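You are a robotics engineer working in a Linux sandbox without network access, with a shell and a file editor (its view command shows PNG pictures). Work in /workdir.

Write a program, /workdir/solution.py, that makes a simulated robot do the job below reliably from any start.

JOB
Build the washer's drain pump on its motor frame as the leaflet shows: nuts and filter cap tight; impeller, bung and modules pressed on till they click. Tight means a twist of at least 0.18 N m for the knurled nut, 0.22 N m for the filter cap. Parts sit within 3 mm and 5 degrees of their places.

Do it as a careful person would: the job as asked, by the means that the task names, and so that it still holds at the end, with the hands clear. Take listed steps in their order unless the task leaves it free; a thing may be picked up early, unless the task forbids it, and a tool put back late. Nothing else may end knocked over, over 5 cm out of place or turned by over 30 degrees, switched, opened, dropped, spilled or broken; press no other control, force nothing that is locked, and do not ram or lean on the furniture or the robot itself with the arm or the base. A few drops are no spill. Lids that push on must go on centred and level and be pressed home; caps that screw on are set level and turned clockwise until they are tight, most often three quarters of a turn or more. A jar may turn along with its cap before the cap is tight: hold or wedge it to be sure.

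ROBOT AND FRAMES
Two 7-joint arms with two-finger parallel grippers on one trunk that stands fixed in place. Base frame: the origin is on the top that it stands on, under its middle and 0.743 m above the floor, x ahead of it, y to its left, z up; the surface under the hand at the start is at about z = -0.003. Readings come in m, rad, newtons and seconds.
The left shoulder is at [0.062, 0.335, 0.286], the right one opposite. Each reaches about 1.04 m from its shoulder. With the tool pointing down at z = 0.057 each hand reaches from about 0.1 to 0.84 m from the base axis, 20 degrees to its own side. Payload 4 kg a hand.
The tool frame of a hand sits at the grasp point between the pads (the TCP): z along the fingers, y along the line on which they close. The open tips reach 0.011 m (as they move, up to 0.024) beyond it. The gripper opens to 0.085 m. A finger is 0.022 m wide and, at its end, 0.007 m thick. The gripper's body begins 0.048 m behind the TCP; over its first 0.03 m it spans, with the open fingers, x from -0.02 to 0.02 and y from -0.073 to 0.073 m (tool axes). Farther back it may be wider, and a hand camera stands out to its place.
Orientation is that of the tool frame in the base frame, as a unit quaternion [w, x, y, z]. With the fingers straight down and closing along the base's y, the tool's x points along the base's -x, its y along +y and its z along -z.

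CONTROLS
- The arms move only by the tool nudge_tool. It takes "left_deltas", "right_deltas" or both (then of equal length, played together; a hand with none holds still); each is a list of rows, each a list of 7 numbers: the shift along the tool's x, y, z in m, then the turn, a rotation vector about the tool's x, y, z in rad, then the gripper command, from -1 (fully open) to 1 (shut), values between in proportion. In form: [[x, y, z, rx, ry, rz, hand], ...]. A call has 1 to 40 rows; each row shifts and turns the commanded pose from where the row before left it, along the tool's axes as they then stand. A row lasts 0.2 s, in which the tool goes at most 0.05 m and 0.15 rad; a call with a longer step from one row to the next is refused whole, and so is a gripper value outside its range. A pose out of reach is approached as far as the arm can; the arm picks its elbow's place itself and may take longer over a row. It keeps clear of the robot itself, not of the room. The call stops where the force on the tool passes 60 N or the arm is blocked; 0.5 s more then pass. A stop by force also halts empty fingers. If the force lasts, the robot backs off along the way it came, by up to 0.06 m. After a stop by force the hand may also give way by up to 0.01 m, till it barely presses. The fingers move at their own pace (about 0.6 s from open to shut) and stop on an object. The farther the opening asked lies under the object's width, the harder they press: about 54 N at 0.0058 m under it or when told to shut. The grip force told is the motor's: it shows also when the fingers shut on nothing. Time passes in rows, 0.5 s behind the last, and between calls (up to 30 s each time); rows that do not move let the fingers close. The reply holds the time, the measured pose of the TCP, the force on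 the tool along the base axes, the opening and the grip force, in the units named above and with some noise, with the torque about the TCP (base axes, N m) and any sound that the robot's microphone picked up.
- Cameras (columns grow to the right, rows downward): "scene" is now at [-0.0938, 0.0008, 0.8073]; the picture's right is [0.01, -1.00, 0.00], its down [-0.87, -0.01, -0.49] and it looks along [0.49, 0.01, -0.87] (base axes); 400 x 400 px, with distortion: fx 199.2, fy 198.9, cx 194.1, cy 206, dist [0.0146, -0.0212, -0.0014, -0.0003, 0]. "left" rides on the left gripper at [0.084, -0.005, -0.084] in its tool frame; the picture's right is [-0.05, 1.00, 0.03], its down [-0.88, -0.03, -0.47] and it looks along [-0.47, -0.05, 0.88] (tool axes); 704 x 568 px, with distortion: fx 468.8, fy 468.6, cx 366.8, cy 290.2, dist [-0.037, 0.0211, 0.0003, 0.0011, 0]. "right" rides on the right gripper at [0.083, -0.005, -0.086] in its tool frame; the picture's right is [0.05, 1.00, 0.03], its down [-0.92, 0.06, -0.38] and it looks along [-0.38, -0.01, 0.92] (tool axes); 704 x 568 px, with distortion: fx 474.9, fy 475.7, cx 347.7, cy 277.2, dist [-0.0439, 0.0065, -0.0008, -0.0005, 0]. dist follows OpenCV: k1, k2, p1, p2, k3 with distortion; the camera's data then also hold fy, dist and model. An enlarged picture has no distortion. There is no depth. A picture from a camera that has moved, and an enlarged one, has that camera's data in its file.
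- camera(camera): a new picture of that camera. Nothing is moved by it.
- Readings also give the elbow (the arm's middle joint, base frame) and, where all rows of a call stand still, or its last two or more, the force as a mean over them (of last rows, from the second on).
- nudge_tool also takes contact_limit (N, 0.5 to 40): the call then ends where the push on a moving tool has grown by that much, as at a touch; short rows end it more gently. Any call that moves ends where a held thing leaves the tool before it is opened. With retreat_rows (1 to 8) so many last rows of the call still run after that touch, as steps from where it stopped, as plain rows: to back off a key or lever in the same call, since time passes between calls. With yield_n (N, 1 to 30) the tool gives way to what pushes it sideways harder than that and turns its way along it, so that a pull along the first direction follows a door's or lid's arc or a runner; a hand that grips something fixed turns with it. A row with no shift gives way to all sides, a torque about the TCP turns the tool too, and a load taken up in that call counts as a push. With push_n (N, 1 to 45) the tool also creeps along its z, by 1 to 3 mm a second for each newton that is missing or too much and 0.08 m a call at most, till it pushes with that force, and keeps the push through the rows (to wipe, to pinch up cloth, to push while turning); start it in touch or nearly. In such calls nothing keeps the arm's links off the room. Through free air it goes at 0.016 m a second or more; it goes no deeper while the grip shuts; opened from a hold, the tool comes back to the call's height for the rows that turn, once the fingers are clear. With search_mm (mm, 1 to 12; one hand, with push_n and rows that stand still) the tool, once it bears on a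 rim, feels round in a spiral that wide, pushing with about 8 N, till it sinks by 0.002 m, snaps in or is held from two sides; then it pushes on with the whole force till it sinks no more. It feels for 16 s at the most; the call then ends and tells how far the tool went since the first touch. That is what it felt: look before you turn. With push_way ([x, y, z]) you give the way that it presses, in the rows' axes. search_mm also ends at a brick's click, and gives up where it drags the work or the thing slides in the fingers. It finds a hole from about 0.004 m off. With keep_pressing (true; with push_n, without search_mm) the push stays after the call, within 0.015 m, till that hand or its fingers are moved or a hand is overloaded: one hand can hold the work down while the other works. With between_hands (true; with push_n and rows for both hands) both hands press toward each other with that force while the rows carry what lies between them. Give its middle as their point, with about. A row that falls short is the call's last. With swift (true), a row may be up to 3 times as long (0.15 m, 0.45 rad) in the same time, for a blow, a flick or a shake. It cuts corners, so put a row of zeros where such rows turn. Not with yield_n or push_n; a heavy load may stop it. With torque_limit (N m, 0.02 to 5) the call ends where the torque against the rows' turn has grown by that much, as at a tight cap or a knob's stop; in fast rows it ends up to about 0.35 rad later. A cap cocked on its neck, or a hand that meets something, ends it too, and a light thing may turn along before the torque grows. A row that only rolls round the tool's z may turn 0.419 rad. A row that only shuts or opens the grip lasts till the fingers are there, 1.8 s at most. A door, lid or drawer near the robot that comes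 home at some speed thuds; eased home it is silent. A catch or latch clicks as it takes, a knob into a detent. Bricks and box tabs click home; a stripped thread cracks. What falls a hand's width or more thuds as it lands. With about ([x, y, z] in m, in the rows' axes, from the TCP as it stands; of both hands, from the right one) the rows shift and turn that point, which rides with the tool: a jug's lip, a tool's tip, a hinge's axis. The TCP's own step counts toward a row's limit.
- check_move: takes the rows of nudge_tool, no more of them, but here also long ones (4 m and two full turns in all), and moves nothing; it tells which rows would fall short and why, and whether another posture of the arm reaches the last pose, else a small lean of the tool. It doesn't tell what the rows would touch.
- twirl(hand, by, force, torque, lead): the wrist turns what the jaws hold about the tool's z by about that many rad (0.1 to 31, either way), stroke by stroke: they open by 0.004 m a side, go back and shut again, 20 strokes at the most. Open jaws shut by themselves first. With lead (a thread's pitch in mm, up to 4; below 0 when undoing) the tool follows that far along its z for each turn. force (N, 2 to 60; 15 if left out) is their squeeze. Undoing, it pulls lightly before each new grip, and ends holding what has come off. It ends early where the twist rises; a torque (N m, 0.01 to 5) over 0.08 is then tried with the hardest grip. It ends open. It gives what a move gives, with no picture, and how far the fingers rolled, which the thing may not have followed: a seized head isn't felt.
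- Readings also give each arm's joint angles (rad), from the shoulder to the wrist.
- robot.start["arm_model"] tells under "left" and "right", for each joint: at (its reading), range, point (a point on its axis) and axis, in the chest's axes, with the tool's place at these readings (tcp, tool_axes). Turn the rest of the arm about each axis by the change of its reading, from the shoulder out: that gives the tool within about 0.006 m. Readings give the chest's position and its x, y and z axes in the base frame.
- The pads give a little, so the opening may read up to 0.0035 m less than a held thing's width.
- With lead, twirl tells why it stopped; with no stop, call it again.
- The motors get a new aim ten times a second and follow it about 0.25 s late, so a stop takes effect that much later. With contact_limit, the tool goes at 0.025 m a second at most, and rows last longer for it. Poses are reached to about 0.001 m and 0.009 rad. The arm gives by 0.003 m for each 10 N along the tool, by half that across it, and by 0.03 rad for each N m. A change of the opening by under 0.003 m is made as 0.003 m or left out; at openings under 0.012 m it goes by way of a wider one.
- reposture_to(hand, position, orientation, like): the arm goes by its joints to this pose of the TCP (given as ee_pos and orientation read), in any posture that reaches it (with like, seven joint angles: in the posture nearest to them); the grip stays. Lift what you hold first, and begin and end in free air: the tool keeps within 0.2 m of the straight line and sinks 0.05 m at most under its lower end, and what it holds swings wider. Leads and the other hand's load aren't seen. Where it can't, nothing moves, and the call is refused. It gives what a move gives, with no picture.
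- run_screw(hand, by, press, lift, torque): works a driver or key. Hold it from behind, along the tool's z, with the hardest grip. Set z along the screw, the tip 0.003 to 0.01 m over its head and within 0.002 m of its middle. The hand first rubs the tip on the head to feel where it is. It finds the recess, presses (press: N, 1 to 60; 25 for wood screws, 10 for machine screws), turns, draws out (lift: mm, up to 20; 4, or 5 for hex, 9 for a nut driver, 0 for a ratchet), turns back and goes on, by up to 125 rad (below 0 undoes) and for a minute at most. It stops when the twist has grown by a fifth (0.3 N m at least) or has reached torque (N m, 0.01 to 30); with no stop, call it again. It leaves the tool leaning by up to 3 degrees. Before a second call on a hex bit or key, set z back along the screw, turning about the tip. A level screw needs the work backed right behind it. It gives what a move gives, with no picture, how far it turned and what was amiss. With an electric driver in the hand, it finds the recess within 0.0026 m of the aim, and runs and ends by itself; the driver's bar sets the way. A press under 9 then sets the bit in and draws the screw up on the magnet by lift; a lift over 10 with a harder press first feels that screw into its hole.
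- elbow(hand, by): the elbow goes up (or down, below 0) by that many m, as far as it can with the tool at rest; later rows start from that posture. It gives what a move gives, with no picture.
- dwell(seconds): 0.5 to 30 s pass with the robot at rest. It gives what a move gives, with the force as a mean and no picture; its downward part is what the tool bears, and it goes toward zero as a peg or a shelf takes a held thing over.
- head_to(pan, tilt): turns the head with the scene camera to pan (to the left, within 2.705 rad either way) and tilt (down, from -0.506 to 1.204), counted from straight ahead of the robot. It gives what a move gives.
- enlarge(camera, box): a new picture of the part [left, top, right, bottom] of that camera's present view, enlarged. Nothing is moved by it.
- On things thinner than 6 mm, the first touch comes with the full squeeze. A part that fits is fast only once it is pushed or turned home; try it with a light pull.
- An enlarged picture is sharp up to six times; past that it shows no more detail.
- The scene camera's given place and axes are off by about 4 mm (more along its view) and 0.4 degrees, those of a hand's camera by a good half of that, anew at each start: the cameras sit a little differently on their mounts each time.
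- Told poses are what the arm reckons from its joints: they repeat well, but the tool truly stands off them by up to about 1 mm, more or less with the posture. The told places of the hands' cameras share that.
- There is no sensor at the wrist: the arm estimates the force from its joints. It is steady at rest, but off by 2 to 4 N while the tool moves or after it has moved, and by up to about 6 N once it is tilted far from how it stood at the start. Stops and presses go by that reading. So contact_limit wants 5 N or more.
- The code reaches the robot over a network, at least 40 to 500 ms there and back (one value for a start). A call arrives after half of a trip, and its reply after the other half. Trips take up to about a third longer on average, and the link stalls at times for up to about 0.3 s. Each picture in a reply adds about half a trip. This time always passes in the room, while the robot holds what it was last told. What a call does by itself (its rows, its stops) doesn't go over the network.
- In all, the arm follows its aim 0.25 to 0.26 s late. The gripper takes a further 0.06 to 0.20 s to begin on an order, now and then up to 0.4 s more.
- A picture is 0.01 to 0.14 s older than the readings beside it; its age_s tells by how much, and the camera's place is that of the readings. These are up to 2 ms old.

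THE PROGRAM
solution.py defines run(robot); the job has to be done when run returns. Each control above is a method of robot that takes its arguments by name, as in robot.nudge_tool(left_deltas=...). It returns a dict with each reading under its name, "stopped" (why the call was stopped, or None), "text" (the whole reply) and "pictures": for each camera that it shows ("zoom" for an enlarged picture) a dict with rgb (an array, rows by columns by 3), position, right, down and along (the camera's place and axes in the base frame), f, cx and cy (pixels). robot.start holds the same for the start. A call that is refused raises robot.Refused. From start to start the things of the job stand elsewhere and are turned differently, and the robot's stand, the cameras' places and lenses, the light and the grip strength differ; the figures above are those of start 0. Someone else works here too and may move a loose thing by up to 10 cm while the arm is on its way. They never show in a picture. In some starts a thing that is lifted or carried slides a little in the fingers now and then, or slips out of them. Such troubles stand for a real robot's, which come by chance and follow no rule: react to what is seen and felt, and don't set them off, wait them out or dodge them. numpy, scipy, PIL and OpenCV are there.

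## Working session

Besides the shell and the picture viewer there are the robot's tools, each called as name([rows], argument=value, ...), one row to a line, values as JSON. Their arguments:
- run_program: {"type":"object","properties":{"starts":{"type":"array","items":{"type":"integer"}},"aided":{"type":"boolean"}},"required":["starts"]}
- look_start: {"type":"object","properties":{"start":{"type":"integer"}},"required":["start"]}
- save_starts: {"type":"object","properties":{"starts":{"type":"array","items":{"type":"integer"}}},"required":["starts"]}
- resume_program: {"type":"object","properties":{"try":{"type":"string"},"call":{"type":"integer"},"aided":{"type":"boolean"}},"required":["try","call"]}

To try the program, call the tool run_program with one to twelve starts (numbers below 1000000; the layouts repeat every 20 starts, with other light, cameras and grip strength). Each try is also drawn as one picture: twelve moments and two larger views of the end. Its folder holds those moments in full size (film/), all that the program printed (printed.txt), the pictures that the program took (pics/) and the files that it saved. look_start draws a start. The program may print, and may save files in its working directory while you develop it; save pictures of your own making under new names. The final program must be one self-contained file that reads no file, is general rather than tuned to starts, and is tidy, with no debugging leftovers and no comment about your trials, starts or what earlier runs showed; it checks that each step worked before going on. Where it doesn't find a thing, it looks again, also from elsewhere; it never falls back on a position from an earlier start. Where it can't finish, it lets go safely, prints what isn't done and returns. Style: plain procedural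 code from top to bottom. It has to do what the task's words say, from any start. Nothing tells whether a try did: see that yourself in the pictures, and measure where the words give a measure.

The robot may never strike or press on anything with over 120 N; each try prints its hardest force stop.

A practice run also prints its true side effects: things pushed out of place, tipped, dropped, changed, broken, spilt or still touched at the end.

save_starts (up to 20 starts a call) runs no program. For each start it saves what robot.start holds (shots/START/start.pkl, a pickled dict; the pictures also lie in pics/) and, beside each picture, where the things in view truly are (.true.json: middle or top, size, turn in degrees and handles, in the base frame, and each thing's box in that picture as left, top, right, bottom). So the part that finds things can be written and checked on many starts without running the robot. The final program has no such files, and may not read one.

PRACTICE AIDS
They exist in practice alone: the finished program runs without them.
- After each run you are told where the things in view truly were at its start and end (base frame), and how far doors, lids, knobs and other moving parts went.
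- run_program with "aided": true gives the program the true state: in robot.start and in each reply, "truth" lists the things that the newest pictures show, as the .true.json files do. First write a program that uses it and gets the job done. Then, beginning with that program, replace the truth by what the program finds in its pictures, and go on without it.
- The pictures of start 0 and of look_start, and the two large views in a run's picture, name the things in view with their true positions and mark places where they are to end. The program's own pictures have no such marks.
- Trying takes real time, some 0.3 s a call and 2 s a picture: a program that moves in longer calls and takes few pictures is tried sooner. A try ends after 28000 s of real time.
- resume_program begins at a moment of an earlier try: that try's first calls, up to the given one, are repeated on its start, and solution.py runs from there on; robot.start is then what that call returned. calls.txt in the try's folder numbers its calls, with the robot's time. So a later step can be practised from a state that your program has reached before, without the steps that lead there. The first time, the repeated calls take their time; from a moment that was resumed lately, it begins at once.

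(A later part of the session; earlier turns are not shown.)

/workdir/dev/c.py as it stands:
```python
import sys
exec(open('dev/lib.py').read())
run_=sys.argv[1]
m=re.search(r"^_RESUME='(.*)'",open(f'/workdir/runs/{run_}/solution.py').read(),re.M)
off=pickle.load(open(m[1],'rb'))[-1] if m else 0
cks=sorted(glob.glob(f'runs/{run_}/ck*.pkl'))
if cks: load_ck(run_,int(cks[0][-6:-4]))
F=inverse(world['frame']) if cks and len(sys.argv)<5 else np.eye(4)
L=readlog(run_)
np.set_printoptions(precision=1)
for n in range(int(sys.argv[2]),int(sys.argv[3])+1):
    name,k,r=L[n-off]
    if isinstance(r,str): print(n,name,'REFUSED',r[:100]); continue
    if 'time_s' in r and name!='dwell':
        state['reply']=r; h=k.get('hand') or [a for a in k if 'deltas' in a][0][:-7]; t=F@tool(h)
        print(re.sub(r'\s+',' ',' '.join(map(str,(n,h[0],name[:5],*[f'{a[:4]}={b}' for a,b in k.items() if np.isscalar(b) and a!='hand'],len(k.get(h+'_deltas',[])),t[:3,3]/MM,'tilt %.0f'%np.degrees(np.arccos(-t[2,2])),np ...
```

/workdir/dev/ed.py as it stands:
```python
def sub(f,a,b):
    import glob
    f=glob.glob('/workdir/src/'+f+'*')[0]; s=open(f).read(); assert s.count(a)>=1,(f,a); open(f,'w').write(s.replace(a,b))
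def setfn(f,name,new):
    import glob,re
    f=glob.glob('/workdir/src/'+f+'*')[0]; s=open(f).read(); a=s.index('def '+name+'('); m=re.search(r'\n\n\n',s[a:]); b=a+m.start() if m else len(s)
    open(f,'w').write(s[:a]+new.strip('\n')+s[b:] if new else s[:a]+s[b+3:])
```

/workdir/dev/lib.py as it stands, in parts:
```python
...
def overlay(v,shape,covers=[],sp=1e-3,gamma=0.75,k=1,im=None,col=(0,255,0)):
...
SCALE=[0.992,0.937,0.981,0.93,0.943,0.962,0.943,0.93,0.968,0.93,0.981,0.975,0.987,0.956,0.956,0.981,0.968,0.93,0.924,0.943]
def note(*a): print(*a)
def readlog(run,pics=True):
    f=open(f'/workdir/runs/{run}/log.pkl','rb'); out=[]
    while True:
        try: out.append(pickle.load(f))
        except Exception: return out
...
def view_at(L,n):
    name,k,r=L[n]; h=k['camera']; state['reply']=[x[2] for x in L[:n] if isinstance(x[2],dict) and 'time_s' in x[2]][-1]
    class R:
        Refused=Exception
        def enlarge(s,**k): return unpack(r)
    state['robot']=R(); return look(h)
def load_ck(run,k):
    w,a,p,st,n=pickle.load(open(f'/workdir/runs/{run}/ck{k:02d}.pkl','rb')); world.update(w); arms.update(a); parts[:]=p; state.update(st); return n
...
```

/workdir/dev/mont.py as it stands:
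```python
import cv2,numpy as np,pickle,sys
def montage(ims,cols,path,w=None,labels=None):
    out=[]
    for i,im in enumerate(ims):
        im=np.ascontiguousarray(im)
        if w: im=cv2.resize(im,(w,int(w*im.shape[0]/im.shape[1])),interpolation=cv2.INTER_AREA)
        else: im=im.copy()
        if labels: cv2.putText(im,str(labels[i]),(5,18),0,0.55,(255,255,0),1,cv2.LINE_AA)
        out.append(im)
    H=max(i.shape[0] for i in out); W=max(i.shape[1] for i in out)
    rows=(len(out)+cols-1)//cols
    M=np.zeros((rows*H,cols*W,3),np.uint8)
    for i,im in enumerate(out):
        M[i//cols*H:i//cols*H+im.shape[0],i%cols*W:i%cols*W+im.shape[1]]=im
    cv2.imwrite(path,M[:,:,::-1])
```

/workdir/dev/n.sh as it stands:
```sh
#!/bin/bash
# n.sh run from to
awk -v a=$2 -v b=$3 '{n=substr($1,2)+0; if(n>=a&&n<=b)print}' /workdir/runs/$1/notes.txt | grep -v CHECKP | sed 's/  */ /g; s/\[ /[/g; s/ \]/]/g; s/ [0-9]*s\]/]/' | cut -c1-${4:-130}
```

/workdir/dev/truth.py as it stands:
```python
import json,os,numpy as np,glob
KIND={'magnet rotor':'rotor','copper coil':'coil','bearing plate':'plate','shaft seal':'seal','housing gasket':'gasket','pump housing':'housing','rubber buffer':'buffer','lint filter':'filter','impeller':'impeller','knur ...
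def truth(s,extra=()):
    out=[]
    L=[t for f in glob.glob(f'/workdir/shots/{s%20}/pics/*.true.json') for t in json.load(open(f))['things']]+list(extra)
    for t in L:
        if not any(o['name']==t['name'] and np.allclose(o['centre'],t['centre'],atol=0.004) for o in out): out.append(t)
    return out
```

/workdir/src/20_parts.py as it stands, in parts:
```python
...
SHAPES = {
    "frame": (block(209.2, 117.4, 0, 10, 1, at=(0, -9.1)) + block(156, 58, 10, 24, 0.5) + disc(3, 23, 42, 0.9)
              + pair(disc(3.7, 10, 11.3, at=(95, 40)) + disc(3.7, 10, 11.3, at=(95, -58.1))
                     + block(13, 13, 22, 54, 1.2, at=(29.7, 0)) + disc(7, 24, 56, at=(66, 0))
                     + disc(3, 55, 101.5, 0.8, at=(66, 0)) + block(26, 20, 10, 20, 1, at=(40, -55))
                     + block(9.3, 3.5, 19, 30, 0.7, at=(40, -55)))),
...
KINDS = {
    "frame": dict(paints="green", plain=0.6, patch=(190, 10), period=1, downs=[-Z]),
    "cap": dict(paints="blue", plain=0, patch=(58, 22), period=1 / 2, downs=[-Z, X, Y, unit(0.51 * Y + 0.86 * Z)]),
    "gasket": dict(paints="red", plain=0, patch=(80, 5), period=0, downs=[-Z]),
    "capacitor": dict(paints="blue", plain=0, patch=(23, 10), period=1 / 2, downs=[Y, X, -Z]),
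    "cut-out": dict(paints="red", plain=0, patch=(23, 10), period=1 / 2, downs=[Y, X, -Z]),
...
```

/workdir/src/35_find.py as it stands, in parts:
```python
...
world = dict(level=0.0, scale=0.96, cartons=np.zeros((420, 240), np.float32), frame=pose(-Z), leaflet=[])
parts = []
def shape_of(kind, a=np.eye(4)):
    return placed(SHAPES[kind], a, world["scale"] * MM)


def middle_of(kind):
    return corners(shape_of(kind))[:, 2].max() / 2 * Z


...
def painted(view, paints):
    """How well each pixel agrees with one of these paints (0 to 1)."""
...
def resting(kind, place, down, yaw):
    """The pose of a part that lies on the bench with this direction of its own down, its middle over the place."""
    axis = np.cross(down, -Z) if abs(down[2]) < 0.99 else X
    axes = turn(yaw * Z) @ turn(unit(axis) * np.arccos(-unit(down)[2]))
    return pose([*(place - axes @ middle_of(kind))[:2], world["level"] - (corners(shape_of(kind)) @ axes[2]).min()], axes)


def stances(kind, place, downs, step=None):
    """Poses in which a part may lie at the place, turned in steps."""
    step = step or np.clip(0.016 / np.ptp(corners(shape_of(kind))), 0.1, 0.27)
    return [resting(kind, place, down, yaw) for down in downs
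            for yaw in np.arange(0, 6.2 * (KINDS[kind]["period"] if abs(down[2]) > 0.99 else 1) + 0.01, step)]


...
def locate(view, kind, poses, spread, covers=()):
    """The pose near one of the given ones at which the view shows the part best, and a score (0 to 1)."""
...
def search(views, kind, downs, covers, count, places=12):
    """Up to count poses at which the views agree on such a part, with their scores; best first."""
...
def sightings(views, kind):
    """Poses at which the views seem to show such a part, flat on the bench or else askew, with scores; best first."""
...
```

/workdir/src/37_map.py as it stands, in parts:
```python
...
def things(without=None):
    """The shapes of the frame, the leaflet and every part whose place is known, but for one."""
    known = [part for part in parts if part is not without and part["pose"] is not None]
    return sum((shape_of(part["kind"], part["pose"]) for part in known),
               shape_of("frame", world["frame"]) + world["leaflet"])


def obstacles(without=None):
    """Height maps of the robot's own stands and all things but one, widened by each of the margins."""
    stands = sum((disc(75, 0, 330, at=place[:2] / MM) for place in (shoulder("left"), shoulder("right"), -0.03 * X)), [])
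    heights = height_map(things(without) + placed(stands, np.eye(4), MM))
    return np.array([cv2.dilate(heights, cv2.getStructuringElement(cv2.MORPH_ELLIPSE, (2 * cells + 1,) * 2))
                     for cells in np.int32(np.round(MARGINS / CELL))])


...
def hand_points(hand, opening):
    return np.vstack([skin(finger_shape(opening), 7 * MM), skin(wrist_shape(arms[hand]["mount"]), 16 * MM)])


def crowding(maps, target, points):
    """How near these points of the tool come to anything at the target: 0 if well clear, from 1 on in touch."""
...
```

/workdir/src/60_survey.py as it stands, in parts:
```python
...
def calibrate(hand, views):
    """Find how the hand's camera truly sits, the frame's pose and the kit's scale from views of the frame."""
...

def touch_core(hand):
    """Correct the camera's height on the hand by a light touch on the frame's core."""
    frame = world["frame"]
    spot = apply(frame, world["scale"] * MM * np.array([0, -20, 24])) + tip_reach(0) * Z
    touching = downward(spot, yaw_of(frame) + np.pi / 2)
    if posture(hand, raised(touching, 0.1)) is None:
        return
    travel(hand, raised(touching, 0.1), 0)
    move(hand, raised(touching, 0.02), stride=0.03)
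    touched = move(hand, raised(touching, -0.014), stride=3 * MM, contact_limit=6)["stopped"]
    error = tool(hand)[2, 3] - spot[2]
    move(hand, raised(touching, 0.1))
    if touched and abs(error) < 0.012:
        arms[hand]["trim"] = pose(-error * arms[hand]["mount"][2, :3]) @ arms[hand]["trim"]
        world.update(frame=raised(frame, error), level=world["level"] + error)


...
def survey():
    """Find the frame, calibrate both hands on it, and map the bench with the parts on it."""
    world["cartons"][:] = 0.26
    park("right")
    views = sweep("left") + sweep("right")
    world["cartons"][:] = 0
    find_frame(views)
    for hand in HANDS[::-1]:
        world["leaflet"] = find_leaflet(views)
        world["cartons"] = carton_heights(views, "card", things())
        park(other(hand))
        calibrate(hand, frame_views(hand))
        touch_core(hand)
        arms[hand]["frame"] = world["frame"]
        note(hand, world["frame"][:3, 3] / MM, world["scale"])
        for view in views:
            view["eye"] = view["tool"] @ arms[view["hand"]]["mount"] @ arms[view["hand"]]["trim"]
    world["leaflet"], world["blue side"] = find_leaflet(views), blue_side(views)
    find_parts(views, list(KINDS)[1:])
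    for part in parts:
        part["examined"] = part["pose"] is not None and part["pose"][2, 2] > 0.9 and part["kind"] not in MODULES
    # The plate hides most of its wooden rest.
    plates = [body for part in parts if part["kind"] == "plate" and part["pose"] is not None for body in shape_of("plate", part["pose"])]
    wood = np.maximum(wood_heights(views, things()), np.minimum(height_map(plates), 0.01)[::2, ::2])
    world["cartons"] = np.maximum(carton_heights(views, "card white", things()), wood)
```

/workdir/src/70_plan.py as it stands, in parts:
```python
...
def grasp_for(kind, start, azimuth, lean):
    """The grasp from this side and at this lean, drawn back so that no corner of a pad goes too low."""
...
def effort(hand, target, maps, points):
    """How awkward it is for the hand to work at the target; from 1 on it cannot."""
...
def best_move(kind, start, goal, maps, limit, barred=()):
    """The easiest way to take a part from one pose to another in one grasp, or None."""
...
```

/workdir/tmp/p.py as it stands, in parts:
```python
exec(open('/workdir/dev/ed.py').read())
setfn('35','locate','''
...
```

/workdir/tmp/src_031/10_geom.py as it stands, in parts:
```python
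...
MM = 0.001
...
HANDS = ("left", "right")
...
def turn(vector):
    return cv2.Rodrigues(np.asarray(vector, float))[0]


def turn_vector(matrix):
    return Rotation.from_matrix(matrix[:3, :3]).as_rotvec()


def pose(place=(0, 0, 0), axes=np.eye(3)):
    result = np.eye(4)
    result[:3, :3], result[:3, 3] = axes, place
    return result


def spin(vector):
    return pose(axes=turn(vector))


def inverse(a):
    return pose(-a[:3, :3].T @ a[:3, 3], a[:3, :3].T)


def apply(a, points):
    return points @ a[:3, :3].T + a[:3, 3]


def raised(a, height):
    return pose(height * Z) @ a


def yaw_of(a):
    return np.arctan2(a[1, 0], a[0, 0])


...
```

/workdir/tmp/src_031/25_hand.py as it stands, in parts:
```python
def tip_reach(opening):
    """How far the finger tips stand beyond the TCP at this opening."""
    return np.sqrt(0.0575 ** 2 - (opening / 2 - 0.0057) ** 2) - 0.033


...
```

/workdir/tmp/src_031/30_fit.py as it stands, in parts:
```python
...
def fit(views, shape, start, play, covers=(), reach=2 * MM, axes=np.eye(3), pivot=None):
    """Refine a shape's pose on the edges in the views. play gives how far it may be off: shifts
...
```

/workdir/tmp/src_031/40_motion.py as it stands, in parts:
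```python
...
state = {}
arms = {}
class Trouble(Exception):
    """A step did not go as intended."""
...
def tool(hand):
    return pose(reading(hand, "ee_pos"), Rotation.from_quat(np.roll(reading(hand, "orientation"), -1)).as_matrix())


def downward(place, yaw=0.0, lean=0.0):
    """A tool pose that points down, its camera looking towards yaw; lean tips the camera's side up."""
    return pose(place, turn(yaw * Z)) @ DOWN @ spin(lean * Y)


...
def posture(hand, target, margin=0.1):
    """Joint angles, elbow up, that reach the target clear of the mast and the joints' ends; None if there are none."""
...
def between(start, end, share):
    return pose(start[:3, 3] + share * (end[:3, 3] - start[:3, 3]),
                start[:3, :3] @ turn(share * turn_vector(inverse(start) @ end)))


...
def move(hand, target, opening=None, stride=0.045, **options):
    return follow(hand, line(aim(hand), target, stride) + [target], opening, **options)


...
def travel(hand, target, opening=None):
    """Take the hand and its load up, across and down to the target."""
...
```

View /workdir/tmp/a.png

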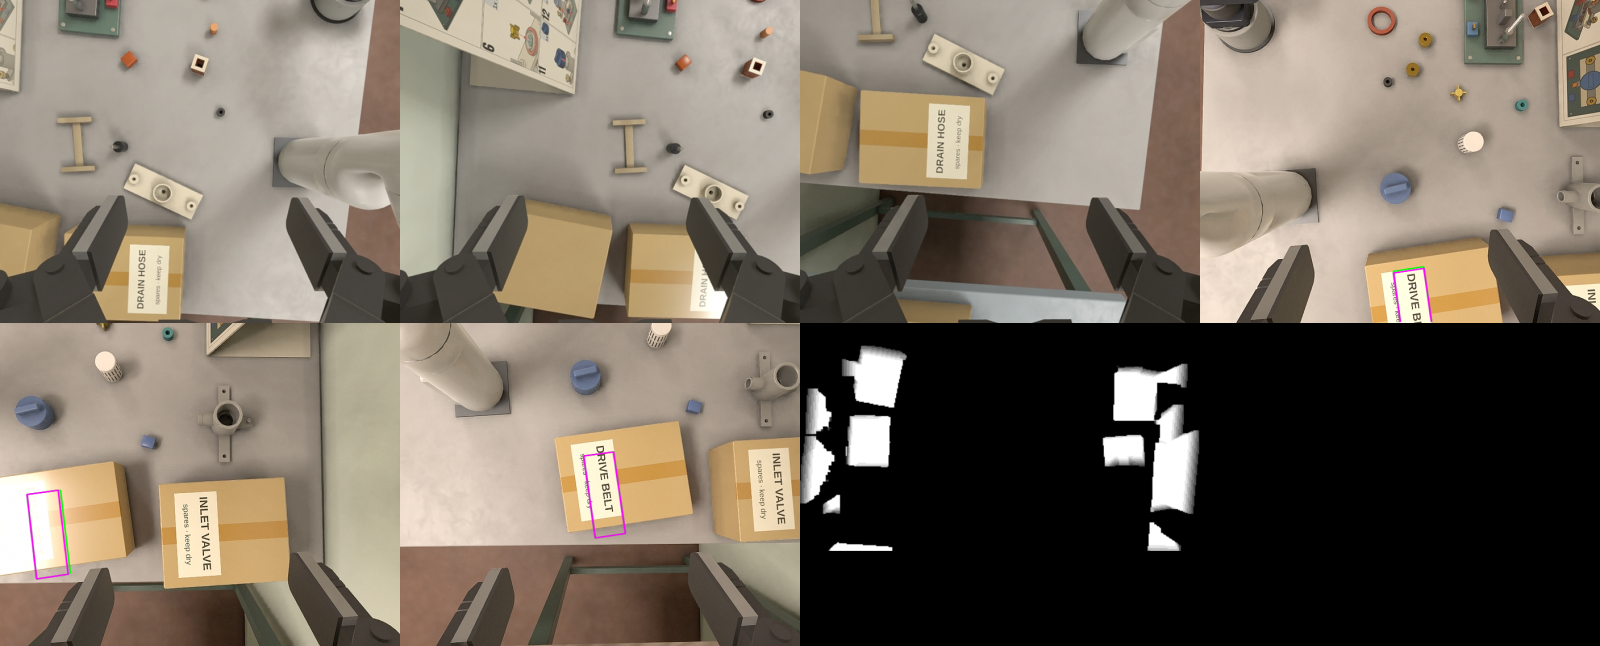

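```bash
cd /workdir && dev/n.sh 037_start67 660 1500 130 | grep -E "plan|examined|foot|gripped|!!!" | cut -c1-112 | head -60; dev/n.sh 037_start63 458 490 | grep -v kept;  dev/n.sh 037_start77 118 160 | grep -v kept; dev/n.sh 037_start77 783 790 200
```

```text
[676] pic examined capacitor 3 [('0.92', 'up -0.00', '-0'), ('0.59', 'up -0.00', '-0')]
[680] pic foot capacitor 0.44 0.00
[683] pic foot capacitor -0.01 0.00
[683] == plan capacitor right 0.05 lean 0 halfway
[693] gripped 10.4 of 20.5, 0 N, 0.26 [0.24 -1.13 1.02] [-2.41 0.05 -0.01]
[695] !!!! TROUBLE the capacitor is not between the fingers
[717] pic examined capacitor 3 [('0.93', 'up 0.00', '-0')]
[721] pic foot capacitor 0.52 0.00
[724] pic foot capacitor 0.00 0.00
[724] == plan capacitor left 0.27 lean -40 
[732] gripped 20.4 of 20.5, 37 N, 0.89 [-0.24 0.44 -0.18] [0.74 0.25 -1.54]
[777] pic examined cut-out 3 [('0.67', 'up 0.00', '-0'), ('0.57', 'up -0.03', '-0')]
[782] pic foot cut-out 0.44 0.96
[786] pic foot cut-out 0.00 0.91
[786] == plan drag cut-out right 0.19 [-0. -90. 0.] [-0.12 0.21 -0.97]
[816] pic examined cut-out 3 [('0.74', 'up 0.00', '-0'), ('0.62', 'up -0.03', '-3')]
[821] pic foot cut-out 0.41 1.00
[825] pic foot cut-out 0.26 0.63
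[825] == plan drag cut-out right 0.14 [-0. -60. 0.] [-0.12 0.21 -0.97]
[851] pic examined cut-out 3 [('0.72', 'up 1.00', '-0'), ('0.50', 'up 0.11', '-3')]
[854] pic foot cut-out 0.07 0.96
[854] == plan drag cut-out right 0.08 [-0. -35. 0.] [0. 0. -1.]
[879] pic examined cut-out 3 [('0.71', 'up 1.00', '-0'), ('0.53', 'up -0.05', '-1')]
[882] pic foot cut-out 0.04 1.00
[882] == plan drag cut-out right 0.08 [-0. -35. 0.] [-0. -0. -1.]
[907] pic examined cut-out 3 [('0.68', 'up 1.00', '0'), ('0.47', 'up -0.00', '0')]
[910] pic foot cut-out 0.02 0.99
[910] == plan drag cut-out right 0.08 [-0. -35. 0.] [0. 0. -1.]
[935] pic examined cut-out 3 [('0.71', 'up 1.00', '-0'), ('0.56', 'up 0.01', '-1')]
[938] pic foot cut-out 0.05 0.99
[938] !!!! TROUBLE no grasp takes the cut-out to its seat
[938] == plan drag cut-out right 0.08 [-0. -35. 0.] [0. 0. -1.]
[963] pic examined cut-out 3 [('0.73', 'up 1.00', '0'), ('0.59', 'up 0.00', '-0')]
[966] pic foot cut-out 0.05 1.00
[966] == plan drag cut-out right 0.08 [-0. -35. 0.] [0. -0. -1.]
[991] pic examined cut-out 3 [('0.73', 'up 1.00', '0'), ('0.55', 'up 0.01', '-0')]
[994] pic foot cut-out 0.04 1.00
[994] == plan drag cut-out right 0.08 [-13.39 -32.34 0.] [-0. 0. -1.]
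[1021] pic examined cut-out 3 [('0.75', 'up 1.00', '-0'), ('0.59', 'up 0.00', '-0')]
[1024] pic foot cut-out 0.05 0.98
[1024] == plan drag cut-out right 0.08 [-24.75 -24.75 0.] [0. 0. -1.]
[1050] pic examined cut-out 3 [('0.66', 'up 0.01', '-1'), ('0.44', 'up -0.00', '0')]
[1053] pic foot cut-out 0.55 1.00
[1057] pic foot cut-out 0.00 0.95
[1057] == plan cut-out right 0.01 lean -1 halfway
[1065] gripped 20.4 of 20.5, 39 N, 0.94 [-0.93 0.5 0.19] [-0.3 0.33 0.05]
[1076] !!!! TROUBLE no grasp takes the cut-out to its seat
[1086] pic examined cut-out 3 [('0.63', 'up 1.00', '-0'), ('0.63', 'up -0.62', '-2')]
[1089] pic foot cut-out 0.13 0.83
[1089] == plan drag cut-out left 0.07 [-32.34 -13.39 0.] [-0. -0. -1.]
[1118] pic examined cut-out 3 [('0.69', 'up 1.00', '-0')]
[1121] pic foot cut-out 0.20 0.48
[1121] == plan cut-out left 0.03 lean 20 halfway
[1132] gripped 24.0 of 20.5, 42 N, 0.77 [0.08 0.51 -0.4] [1.26 -0.51 0.46]
[1134] !!!! TROUBLE the cut-out is not between the fingers
[1155] pic examined cut-out 3 [('0.60', 'up 1.00', '-1'), ('0.60', 'up -0.00', '-0')]
[1158] pic foot cut-out 0.11 0.89
[1158] == plan drag cut-out left 0.07 [24.75 -24.75 0.] [-0. 0. -1.]
[1188] pic examined cut-out 3 [('0.65', 'up 1.00', '-0')]
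[1191] pic foot cut-out -0.02 0.72
[461] sight nut left 0.95 [0.44 -0.01 0.] [0. 0. -0.6]
[465] gripped 14.5 of 24.2, 0 N, 0.12 [0.75 -0.4 -0.05] [0.03 -0.58 -0.]
[467] !!!! TROUBLE the nut is not between the fingers
[479] seems nut [270.84 -162.15 2.81] 0.84 up 1.0
[490] pic examined nut 3 [('0.96', 'up 1.00', '-0'), ('0.42', 'up -0.00', '-0')]
[490] == plan nut left 0.00 lean -0 
[122] sight coil right 0.94 [0.81 -0.68 0.] [0.02 0.04 -0.39]
[126] gripped 16.4 of 26.2, 0 N, 0.23 [-0.01 -0.11 0.59] [1.16 -0.17 0.]
[128] !!!! TROUBLE the coil is not between the fingers
[138] seems coil [286.02 40.2 8.22] 0.80 up 1.0
[149] pic examined coil 3 [('0.94', 'up 1.00', '-0'), ('0.49', 'up 0.00', '0')]
[152] sight coil left 0.97 [-0.41 0.11 -0.01] [0.05 -0.04 0.03]
[152] pic foot coil 1.91 0.00
[152] other plate [2.21 0.48 7.33] 0.64
[152] other nut [0.88 -0.65 0.] 0.58
[152] == plan coil right 0.10 lean 0 
[158] sight coil right 0.97 [0.9 -1. -0.] [-0.05 -0.01 -0.2]
[783] push 45 {} [-9.7 -21.6 45.2] ['stops so far: 2']
[784] !!!! TROUBLE the bung does not go on
[785] hidden 0.37
[786] !!!! TROUBLE stopped in row 3 (right hand): the arm was blocked (hand on something outside); the commanded pose is now the measured one
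[787] hidden 0.34
```

```bash
cd /workdir && cat > dev/t42.py <<'E'
exec(open('dev/lib.py').read())
r='037_start67'; load_ck(r,15); L=readlog(r)
ns=[i for i,x in enumerate(L) if x[0]=='enlarge']; views=[view_at(L,n) for n in ns[:12]]
def hm(c):
    c=np.uint8(np.clip(c/0.2,0,1)**.5*255).T[::-1,::-1]; c=cv2.resize(np.dstack([c]*3),(704,402)); return np.vstack([c,np.zeros((166,704,3),np.uint8)])
ims=[hm(world['cartons']),hm(obstacles()[0])]+[overlay(views[i],[]) for i in (0,1,7)]+[overlay(view_at(L,n),[]) for n in (777,851,879)]
montage(ims,4,'tmp/a.png',400)
for p in parts[14:]: print(p['kind'],p['pose'][:3,3])
E
python dev/t42.py; grep -E "found|blue" runs/037_start67/notes.txt | cut -c1-70 | head -12
```

```text
capacitor [ 0.447 -0.058  0.014]
cut-out [ 0.584 -0.077  0.002]
bung [ 0.327 -0.345 -0.005]
[90 144s] blue 3.7046723 0.0
[90 144s] found cap [ 0.55 -0.41 -0.01] 1.00 up 1.0
[90 144s] found gasket [ 0.15  0.24 -0.01] 1.00 up 1.0
[90 144s] found capacitor [0.57 0.1  0.  ] 0.93 up -0.0
[90 144s] found cut-out [ 0.58 -0.08  0.  ] 0.93 up 0.0
[90 144s] found seal [ 0.66  0.31 -0.01] 0.99 up 1.0
[90 144s] found bung [ 0.33 -0.35 -0.01] 0.93 up 1.0
[90 144s] found impeller [ 0.47  0.15 -0.01] 0.79 up 1.0
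[90 144s] found nut [ 0.23 -0.33 -0.01] 0.71 up 1.0
[90 144s] found nut [ 0.3  -0.23 -0.01] 0.59 up 1.0
[90 144s] found nut [ 0.23 -0.33 -0.01] 0.71 up 1.0
[90 144s] found nut [ 0.3  -0.23 -0.01] 0.59 up 1.0
```

View /workdir/tmp/a.png

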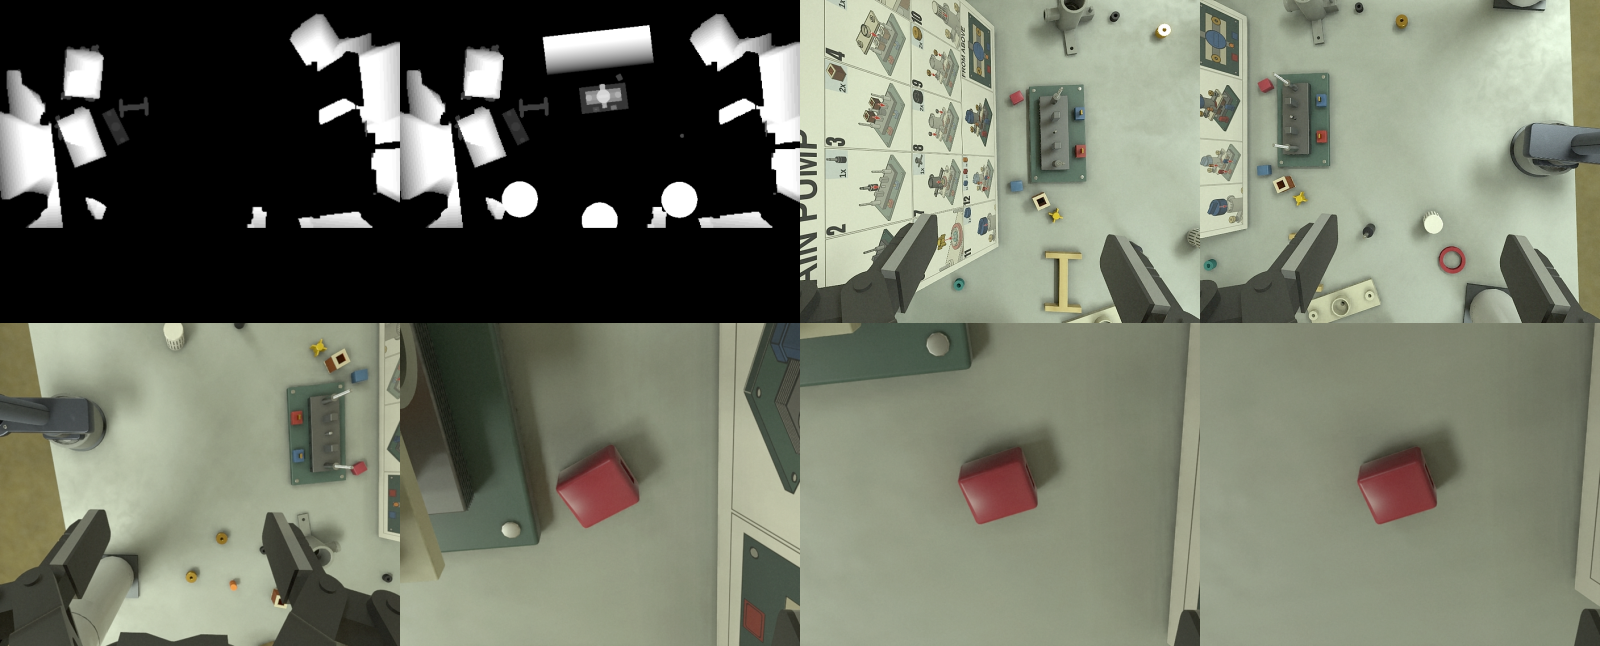

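```bash
cd /workdir && cat > dev/t42.py <<'E'
exec(open('dev/lib.py').read())
r='037_start67'; load_ck(r,15); L=readlog(r)
ns=[i for i,x in enumerate(L) if x[0]=='enlarge' and i<=879][-3:]; views=[view_at(L,n) for n in ns]
p=parts[15]; p['pose']=None
for v in views:
    painted(v,'red'); m=v['colours'][...,1]>0.45; print(np.percentile(v['colours'][m],[5,50,95],axis=0).T)
for d in KINDS['cut-out']['downs']: print(d,[(w[:3,3],w[2,:3],s) for w,s in search(views,'cut-out',[d],things(),1)])
f=sightings(views,'cut-out'); p['pose']=f[0][0]; print(p['pose'])
montage([overlay(v,shape_of('cut-out',p['pose']))[150:450,180:550] for v in views],3,'tmp/a.png',400)
seat=world['frame']@pose(world['scale']*MM*np.array([-40,-55,20])); maps=obstacles(p)
print(best_move('cut-out',p['pose'],seat,maps,4))
E
python dev/t42.py
```

```text
[[14.004 15.982 26.719]
 [ 0.51   0.859  0.928]
 [-0.84  -0.551 -0.369]]
[[12.894 15.767 18.171]
 [ 0.511  0.794  0.908]
 [-1.115 -0.603 -0.285]]
[[12.678 15.66  17.667]
 [ 0.505  0.809  0.903]
 [-0.928 -0.574 -0.292]]
[0. 1. 0.] [(array([ 0.572, -0.177,  0.002]), array([ 0., -1., -0.]), np.float64(0.5813614966211776))]
[1. 0. 0.] [(array([ 0.563, -0.189,  0.005]), array([-1., -0., -0.]), np.float64(0.4702482819945506))]
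[-0. -0. -1.] [(array([ 0.561, -0.178, -0.005]), array([0.   , 0.001, 1.   ]), np.float64(0.7128821178837306))]
[[ 0.934 -0.356  0.     0.561]
 [ 0.356  0.934 -0.001 -0.178]
 [ 0.     0.001  1.    -0.005]
 [ 0.     0.     0.     1.   ]]
None
```

View /workdir/tmp/a.png

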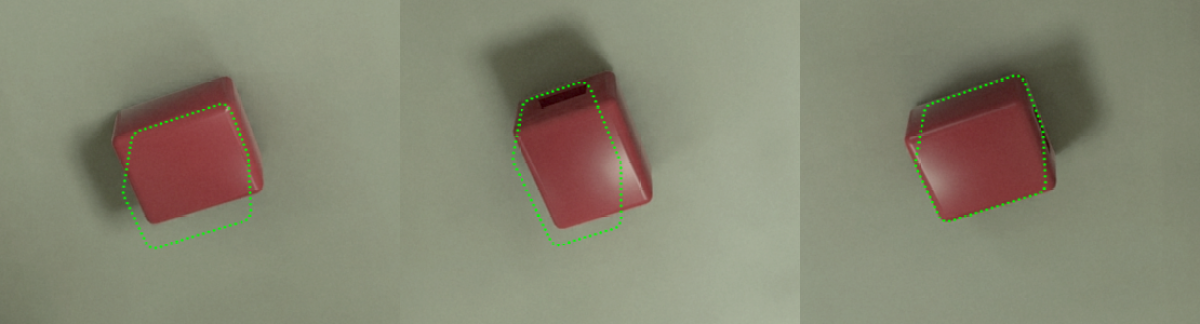

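```bash
cd /workdir && for s in 60 61 62 63 64 65 66 67 69 72 76 77; do echo $s $(grep -E "^\S+ \S+ (left|right) \[" runs/037_start$s/notes.txt | cut -d' ' -f3- | cut -c1-36 | tr '\n' ' ') $(python -c "exec(open('dev/lib.py').read().split('SCALE=')[1].split('\n')[0].join(['S=','']));print(S[$s%20])"); done; python dev/c.py 037_start67 40 66 x | cut -c1-150
```

```text
60 right [484.56 -42.78 -2.96] 0.98532 left [484.9 -42.85 -3.09] 0.986448 0.992
61 right [504.41 6.4 -8.29] 0.94050 left [505.17 6.67 -7.37] 0.939909 0.937
62 right [444.37 67.41 -3.01] 0.97899 left [443.72 66.62 -2.16] 0.980997 0.981
63 right [434.09 173.22 -4.57] 0.93144 left [433.95 173.13 -3.86] 0.929147 0.93
64 right [472.19 89.17 -1.81] 0.94572 left [471.71 89.44 -1.66] 0.939135 0.943
65 right [ 466.46 -108.03 -7.43] 0.96 left [ 465.7 -107.27 -7.79] 0.961 0.962
66 right [482.89 -6.85 -2.75] 0.94306 left [482.07 -7.82 -2.58] 0.940038 0.943
67 right [493.18 -16.09 -4.48] 0.92352 left [493.29 -15.43 -5.06] 0.930951 0.93
69 right [473.45 57.67 -9.7 ] 0.93278 left [473.1 57.86 -9.59] 0.928023 0.93
72 right [466.46 31.89 -3.28] 0.99015 left [464.97 32.11 -3.77] 0.985422 0.987
76 right [440.2 149.04 -6.06] 0.96427 left [441.64 148.18 -10.26] 0.970085 0.968
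77 right [490.22 131.23 -4.45] 0.93460 left [489.48 131.49 -4.88] 0.935828 0.93
40 r nudge 28 [505.3 79. 329.3] tilt 0 [-1.3 0.7 1.4] w85.2 
44 r nudge 16 [397.7 -37.5 329.5] tilt 0 [-0.7 0.6 0.9] w85.2 
48 r nudge 6 [472. -23.4 165.6] tilt 0 [-1.3 0.7 0.9] w85.2 
52 r nudge 16 [493.4 5. 165.7] tilt 0 [-0.9 0.3 0.5] w85.2 
56 r nudge 10 [474.7 -6.5 166.3] tilt 0 [-0.6 0.3 -0.2] w85.2 
60 r nudge 7 [474.4 -18. 144.5] tilt 0 [-1.7 -0.4 0.5] w0.0 
61 r nudge 4 [474.7 -18.2 64.5] tilt 0 [-2.2 -0.1 -1. ] w0.0 
62 r nudge cont=6 13 [475. -18. 41.9] tilt 0 [-1.7 -1.4 1.1] w0.0 stopped in row 10 (right hand): the force on the tool changed by as much as was aske
63 r nudge 4 [474.6 -18.7 144.6] tilt 0 [-1.3 -0.2 0.4] w0.0 
65 r nudge 23 [ 258.2 -589.8 349.8] tilt 23 [-0.8 2. 0. ] w85.2 
```

```bash
cd /workdir && python dev/c.py 037_start76 58 92 x | grep -E "w0|w1\." | cut -c1-130; cat > dev/t43.py <<'E'
exec(open('dev/lib.py').read())
def go(r,hand):
    load_ck(r,0); L=readlog(r); fin=arms[hand]['trim'].copy(); F=arms[hand]['frame']
    ns=[i for i,x in enumerate(L[:100]) if x[0]=='enlarge' and L[i-1][0]=='dwell' and x[1]['camera']==hand]
    for h in HANDS: arms[h]['trim']=np.eye(4)
    views=[view_at(L,n) for n in ns]
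    global least_squares
    import scipy.optimize
    def ls(f,*a,**k):
        res=scipy.optimize.least_squares(f,*a,**k); print(np.round(res.fun[:-9].reshape(-1,6),1)); return res
    least_squares=ls
    for it in range(2):
        calibrate(hand,views); print(r,hand,'trim',arms[hand]['trim'][:3,3]/MM,turn_vector(arms[hand]['trim'])*1e3,'frame',world['frame'][:3,3]/MM,world['scale'])
        for v in views: v['eye']=v['tool']@arms[hand]['mount']@arms[hand]['trim']
    print('was',fin[:3,3]/MM,turn_vector(fin)*1e3,F[:3,3]/MM)
go('037_start67','right'); go('037_start76','left')
E
python dev/t43.py; grep frames runs/037_start{67,76}/notes.txt
```

```text
61 r nudge 3 [420.1 151. 140.4] tilt 0 [-0.1 0.1 1.1] w0.0 
62 r nudge 4 [420.9 151.4 61. ] tilt 0 [-2.1 -0.1 1.1] w0.0 
63 r nudge cont=6 13 [421.4 151.5 41.3] tilt 0 [-0.7 0. 1.1] w0.0 stopped in row 10 (right hand): the force on the tool changed by
64 r nudge 4 [420.1 150.6 141.3] tilt 0 [ 0.2 -0.7 -0.7] w0.0 
[[ 1.9 -0.4 -2.8 -1.7 -3.9  0.5]
 [ 0.2 -1.   5.4 -1.  -0.1  0.1]
 [-0.1  1.1 -0.5  0.2 -0.1 -0.2]
 [-1.8  0.4  1.   2.4  1.1 -0.2]
 [-0.2 -0.  -0.7 -0.3  0.6 -0.1]]
037_start67 right trim [0.925 1.039 0.704] [ 2.275 -0.156 -2.751] frame [493.173 -16.094  -1.58 ] 0.9233698218879856
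[[ 1.9 -0.4 -2.7 -1.7 -3.9  0.5]
 [ 0.2 -1.   5.2 -1.  -0.1  0.1]
 [-0.1  1.1 -0.5  0.2 -0.1 -0.2]
 [-1.8  0.4  1.   2.4  1.1 -0.2]
 [-0.2 -0.  -0.7 -0.4  0.6 -0.1]]
037_start67 right trim [0.937 1.023 0.693] [ 2.273 -0.178 -2.731] frame [493.18  -16.089  -1.627] 0.9235568982004958
was [ 0.994 -0.431  3.159] [ 2.271 -0.175 -2.735] [493.179 -16.09   -4.481]
[[-0.1  0.4  1.6  1.  -0.4  0.3]
 [-0.   2.8 -1.   0.5  0.3 -0.1]
 [-0.1 -1.4 -0.7 -0.4  0.5 -0.1]
 [-0.4 -0.4  0.9  0.2 -0.8  0.3]
 [ 0.6 -0.5 -0.5 -0.2 -0.3 -0.4]]
037_start76 left trim [1.809 1.525 1.018] [-0.343 -0.071 -3.271] frame [441.637 148.182 -10.266] 0.9700905951185266
[[-0.1  0.4  1.6  1.  -0.4  0.3]
 [-0.   2.8 -1.   0.5  0.3 -0.1]
 [-0.1 -1.4 -0.7 -0.4  0.5 -0.1]
 [-0.4 -0.4  0.9  0.2 -0.8  0.3]
 [ 0.6 -0.5 -0.5 -0.2 -0.3 -0.4]]
037_start76 left trim [1.809 1.525 1.018] [-0.342 -0.07  -3.27 ] frame [441.637 148.182 -10.266] 0.9700909146824805
was [1.809 1.525 1.018] [-0.342 -0.07  -3.269] [441.637 148.182 -10.265]
runs/037_start67/notes.txt:[38 44s] frames [('0.87', 0.92, '-84'), ('0.54', 0.95, '-83'), ('0.48', 0.98, '-83'), ('0.40', 1.01, '-83')]
runs/037_start76/notes.txt:[39 58s] frames [('0.52', 0.92, '-95'), ('0.75', 0.95, '-95'), ('0.55', 0.98, '-96'), ('0.49', 1.01, '-95')]
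```

```bash
cd /workdir && cat > dev/t42.py <<'E'
exec(open('dev/lib.py').read())
r='037_start67'; load_ck(r,15); L=readlog(r)
ns=[i for i,x in enumerate(L) if x[0]=='enlarge' and i<=879][-3:]; views=[view_at(L,n) for n in ns]
p=parts[15]; p['pose']=None; k='cut-out'; ims=[]
for v in views:
    w,s=locate(v,k,stances(k,np.array([.563,-.178,0]),[Y]),0.012,things()); ims.append(overlay(v,shape_of(k,w))[150:450,180:550])
    w2,s2=fit([v],shape_of(k),w,[0.01]*3+[0.3]*3,reach=3*MM)
    print(v['hand'],v['f'],s,apply(w,middle_of(k))/MM,s2,apply(w2,middle_of(k))/MM,w2[2,:3])
v=view_at(L,434); ims.append(overlay(v,shape_of('frame',arms['right']['frame'])))
w,s=fit([v],shape_of('frame'),arms['right']['frame'],[0.01]*3+[0.03]*3,things()[len(SHAPES['frame']):],3*MM); print(s,(w-arms['right']['frame'])[:3,3]/MM,turn_vector(w@inverse(arms['right']['frame'])))
montage(ims,4,'tmp/a.png',400)
print({k:v for k,v in state['cameras']['right'].items() if k!='rgb'})
E
python dev/t42.py
```

```text
right 937.8 0.6141293731376354 [ 560.8   -179.954    1.92 ] 0.8828213836647539 [ 561.193 -177.106   -3.078] [-0.111 -0.992 -0.06 ]
right 940.4 0.5423307760790469 [ 560.522 -180.297    1.921] 0.7709081450541104 [ 558.357 -179.8     -1.418] [ 0.113 -0.984 -0.139]
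right 947.8 0.5430430176577928 [ 560.716 -180.804    1.921] 0.9310348836594696 [ 560.27  -182.721   -1.831] [ 0.033 -0.999  0.009]
0.7772695328161422 [-0.372  0.475 -2.217] [-0.002 -0.001  0.   ]
{'position': array([ 0.41 , -0.231,  0.389]), 'right': array([-0.003,  1.   , -0.021]), 'down': array([0.861, 0.013, 0.509]), 'along': array([ 0.509, -0.016, -0.861]), 'f': 413.9, 'cx': 341.6, 'cy': 279.8, 'fy': 411.5, 'dist': array([-0.064,  0.011,  0.001,  0.001,  0.   ]), 'model': 'radial', 'age_s': 0.023}
```

View /workdir/tmp/a.png

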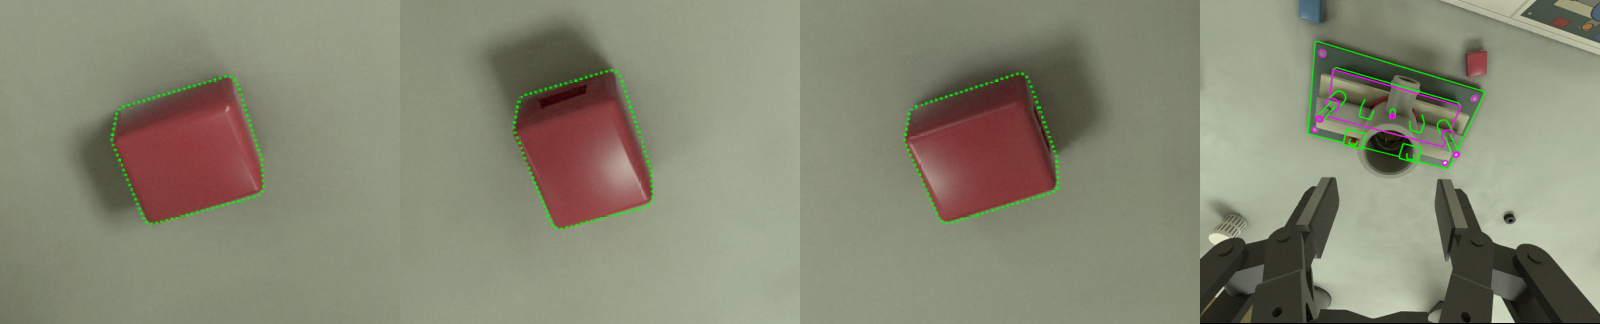

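```bash
cd /workdir && cat > dev/t44.py <<'E'
exec(open('dev/lib.py').read())
for r in ('037_start67','037_start60','037_start64'):
    load_ck(r,15); p=parts[15]; k='cut-out'
    p['pose']=resting(k,np.array([.3,0,0]),-Z,0.3); maps=obstacles(p)
    seat=world['frame']@pose(world['scale']*MM*np.array([-40*world['blue side'],-55,20]))
    for hand in HANDS:
        pts=hand_points(hand,0.0285)
        print(r,hand,[(l,['%.2f'%crowding(maps,seat@grasp_for(k,p['pose'],s*np.pi/12,np.radians(l)),pts) for s in (6,18)]) for l in (0,10,-10,20,-20,30,-30)])
    b=best_move(k,p['pose'],seat,maps,4); print(b and b['cost'])
E
python dev/t44.py | tr -d "'"
```

```text
037_start67 left [(0, [5.76, 5.76]), (10, [7.34, 5.72]), (-10, [5.72, 7.34]), (20, [8.88, 5.52]), (-20, [5.52, 8.88]), (30, [9.37, 5.42]), (-30, [5.42, 9.37])]
037_start67 right [(0, [5.76, 5.76]), (10, [7.34, 5.72]), (-10, [5.72, 7.34]), (20, [8.88, 5.52]), (-20, [5.52, 8.88]), (30, [9.37, 5.42]), (-30, [5.42, 9.37])]
None
037_start60 left [(0, [3.09, 3.09]), (10, [6.68, 3.44]), (-10, [3.44, 6.68]), (20, [9.53, 2.76]), (-20, [2.76, 9.53]), (30, [10.01, 0.51]), (-30, [0.51, 10.01])]
037_start60 right [(0, [3.09, 3.09]), (10, [6.68, 3.44]), (-10, [3.44, 6.68]), (20, [9.53, 2.76]), (-20, [2.76, 9.53]), (30, [10.01, 0.51]), (-30, [0.51, 10.01])]
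0.7280197125652377
037_start64 left [(0, [5.81, 5.81]), (10, [6.78, 5.77]), (-10, [5.77, 6.78]), (20, [8.98, 5.57]), (-20, [5.57, 8.98]), (30, [9.46, 5.47]), (-30, [5.47, 9.46])]
037_start64 right [(0, [5.81, 5.81]), (10, [6.78, 5.77]), (-10, [5.77, 6.78]), (20, [8.98, 5.57]), (-20, [5.57, 8.98]), (30, [9.46, 5.47]), (-30, [5.47, 9.46])]
None
```

```bash
cd /workdir && cat > dev/t44.py <<'E'
exec(open('dev/lib.py').read())
for r in ('037_start67','037_start64'):
    load_ck(r,15); p=parts[15]; k='cut-out'
    p['pose']=resting(k,np.array([.3,0,0]),-Z,0.3); maps=obstacles(p)
    seat=world['frame']@pose(world['scale']*MM*np.array([-40*world['blue side'],-55,20]))
    for hand in HANDS:
        pts=hand_points(hand,0.0285)
        print(r,hand,[(l,['%.2f/%.2f/%.2f'%(crowding(maps,seat@g,pts),effort(hand,seat@g,maps,pts),effort(hand,p['pose']@g,maps,pts)) for g in [grasp_for(k,p['pose'],s*np.pi/12,np.radians(l))]]) for l,s in ((40,18),(-40,6),(50,18),(-50,6))])
E
python dev/t44.py | tr -d "'"
```

```text
037_start67 left [(40, [5.34/inf/inf]), (-40, [5.34/inf/0.02]), (50, [5.29/inf/inf]), (-50, [5.29/inf/0.37])]
037_start67 right [(40, [5.34/inf/inf]), (-40, [5.34/inf/0.02]), (50, [5.29/inf/inf]), (-50, [5.29/inf/0.36])]
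037_start64 left [(40, [5.39/inf/inf]), (-40, [5.39/inf/0.02]), (50, [5.33/inf/inf]), (-50, [5.33/inf/0.14])]
037_start64 right [(40, [5.39/inf/inf]), (-40, [5.39/inf/0.03]), (50, [5.33/inf/inf]), (-50, [5.33/inf/0.35])]
```

```bash
cd /workdir && cp -r src tmp/src_037 && cat dev/ed.py && cat > tmp/e1.py <<'E'
exec(open('dev/ed.py').read())
setfn('60','calibrate','''def measure_frame(hand):
    """Per clear view of the frame: the camera's told pose, and the frame's pose from there if its scale were 1."""
    seen = []
    for view in frame_views(hand):
        where, _ = locate(view, "frame", [world["frame"] @ spin(a * Z) for a in (-0.06, -0.03, 0, 0.03, 0.06)], 0.03)
        for reach in (6 * MM, 3 * MM):
            where, support = fit([view], shape_of("frame"), where, [0.02] * 6, reach=reach)
        if support > 0.55:
            where = inverse(view["eye"]) @ where
            seen.append((view["tool"] @ arms[hand]["mount"], pose(where[:3, 3] / world["scale"], where[:3, :3])))
    if len(seen) < 3:
        raise Trouble(f"the {hand} camera does not make out the frame")
    return seen


def calibrate(seen, felt):
    """Find how the cameras truly sit, the frame's pose and the kit's scale from what each hand has seen and felt."""
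    def unpack(x):
        return [(hand, pose(shift, turn(twist)), pose(place) @ world["frame"] @ spin(tilt))
                for hand, (shift, twist, place, tilt) in zip(seen, x[1:].reshape(-1, 4, 3))]

    def misfit(x):
        rows = []
        for hand, trim, frame in unpack(x):
            for eye, where in seen[hand]:
                error = inverse(frame) @ eye @ trim @ pose(x[0] * where[:3, 3], where[:3, :3])
                rows += [error[:3, 3] / (0.25 * MM), turn_vector(error) / 0.002]
            rows += [trim[:3, 3] / (3 * MM), turn_vector(trim) / 0.005, frame[2, :2] / 0.002,
                     (frame[2, 3] + 24 * MM * x[0] - np.array(felt[hand])) / (0.1 * MM)]
        return np.concatenate(rows)

    x = least_squares(misfit, np.r_[world["scale"], np.zeros(12 * len(seen))], x_scale=MM, loss="soft_l1", f_scale=2).x
    for hand, trim, frame in unpack(x):
        arms[hand].update(trim=trim, frame=pose(frame[:3, 3], turn(yaw_of(frame) * Z)))
    frames = [arms[hand]["frame"] for hand in seen]
    frame = between(frames[0], frames[-1], 0.5)
    world.update(frame=frame, level=frame[2, 3], scale=x[0])
''')
setfn('60','touch_core','''def touch_core(hand):
    """The height of the frame's core as felt by a light touch, in a list that is empty if none was felt."""
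    frame = world["frame"]
    spot = apply(frame, world["scale"] * MM * np.array([0, -20, 24]))
    for side in (1, -1):
        touching = downward(spot + tip_reach(0) * Z, yaw_of(frame) + side * np.pi / 2)
        if posture(hand, raised(touching, 0.1)) is not None:
            travel(hand, raised(touching, 0.1), 0)
            move(hand, raised(touching, 0.02), stride=0.03)
            touched = move(hand, raised(touching, -0.014), stride=3 * MM, contact_limit=6)["stopped"]
            height = tool(hand)[2, 3] - tip_reach(0)
            move(hand, raised(touching, 0.1))
            if touched and abs(height - spot[2]) < 0.012:
                return [height]
    return []
''')
sub('60','''    for hand in HANDS[::-1]:
        world["leaflet"]''','''    seen, felt = {}, {}
    for hand in HANDS[::-1]:
        world["leaflet"]''')
sub('60','''        calibrate(hand, frame_views(hand))
        touch_core(hand)
        arms[hand]["frame"] = world["frame"]
        note(hand, world["frame"][:3, 3] / MM, world["scale"])''','''        seen[hand], felt[hand] = measure_frame(hand), []
        calibrate(seen, felt)
        felt[hand] = touch_core(hand)
        calibrate(seen, felt)
        note(hand, arms[hand]["frame"][:3, 3] / MM, world["scale"], felt[hand])''')
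E
python tmp/e1.py && cat > dev/t43.py <<'E'
exec(open('dev/lib.py').read())
def recal(r,verbose=True):
    global frame_views
    L=readlog(r); old={h:(arms[h]['trim'].copy(),arms[h]['frame']) for h in HANDS}; s0=world['scale']; seen={}; felt={}
    for hand in HANDS[::-1]:
        ns=[i for i,x in enumerate(L[:100]) if x[0]=='enlarge' and L[i-1][0]=='dwell' and x[1]['camera']==hand]
        frame_views=lambda h:[view_at(L,n) for n in ns]
        seen[hand]=measure_frame(hand)
        felt[hand]=[x[2][hand+'_ee_pos'][2]-tip_reach(0) for x in L[:95] if x[1].get('contact_limit')==6 and hand+'_deltas' in x[1]]
    calibrate(seen,felt)
    if verbose:
        print(r,'%.4f -> %.4f (%.3f)'%(s0,world['scale'],SCALE[int(r.split('start')[1])%20]),*[(h[0],len(felt[h]),np.round(arms[h]['trim'][:3,3]/MM,1).tolist(),np.round((arms[h]['frame']-old[h][1])[:3,3]/MM,1).tolist()) for h in HANDS])
    return L
if __name__=='__main__':
  for s in (67,76,60,64):
    r=f'037_start{s}'; load_ck(r,0); recal(r)
    F=world['frame']; spot=apply(F, world["scale"] * MM * np.array([0, -20, 24]))
    print([[posture(h,raised(downward(spot + tip_reach(0) * Z, yaw_of(F) + side * np.pi / 2),0.1)) is not None for side in (1,-1)] for h in HANDS])
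E
python dev/t43.py
```

```text
def sub(f,a,b):
    import glob
    f=glob.glob('/workdir/src/'+f+'*')[0]; s=open(f).read(); assert s.count(a)>=1,(f,a); open(f,'w').write(s.replace(a,b))
def setfn(f,name,new):
    import glob,re
    f=glob.glob('/workdir/src/'+f+'*')[0]; s=open(f).read(); a=s.index('def '+name+'('); m=re.search(r'\n\n\n',s[a:]); b=a+m.start() if m else len(s)
    open(f,'w').write(s[:a]+new.strip('\n')+s[b:] if new else s[:a]+s[b+3:])
037_start67 0.9310 -> 0.9293 (0.930) ('l', 1, [-0.9, -0.9, -0.2], [0.1, -0.1, 0.0]) ('r', 1, [1.0, -0.1, 1.5], [0.0, 0.1, -0.1])
[[True, True], [True, True]]
037_start76 0.9701 -> 0.9671 (0.968) ('l', 0, [1.8, 1.8, 1.1], [0.0, 0.0, 1.0]) ('r', 1, [0.8, 0.5, -1.1], [-0.0, 0.0, -0.1])
[[False, True], [True, True]]
037_start60 0.9864 -> 0.9858 (0.992) ('l', 1, [-1.2, 2.7, 2.5], [-0.0, 0.0, 0.0]) ('r', 1, [0.3, 0.3, -4.0], [-0.0, 0.0, -0.0])
[[True, True], [True, True]]
037_start64 0.9391 -> 0.9436 (0.943) ('l', 1, [1.4, -0.2, 1.1], [-0.0, -0.0, -0.1]) ('r', 1, [2.4, -2.1, -0.8], [-0.0, -0.0, 0.1])
[[True, True], [True, True]]
```

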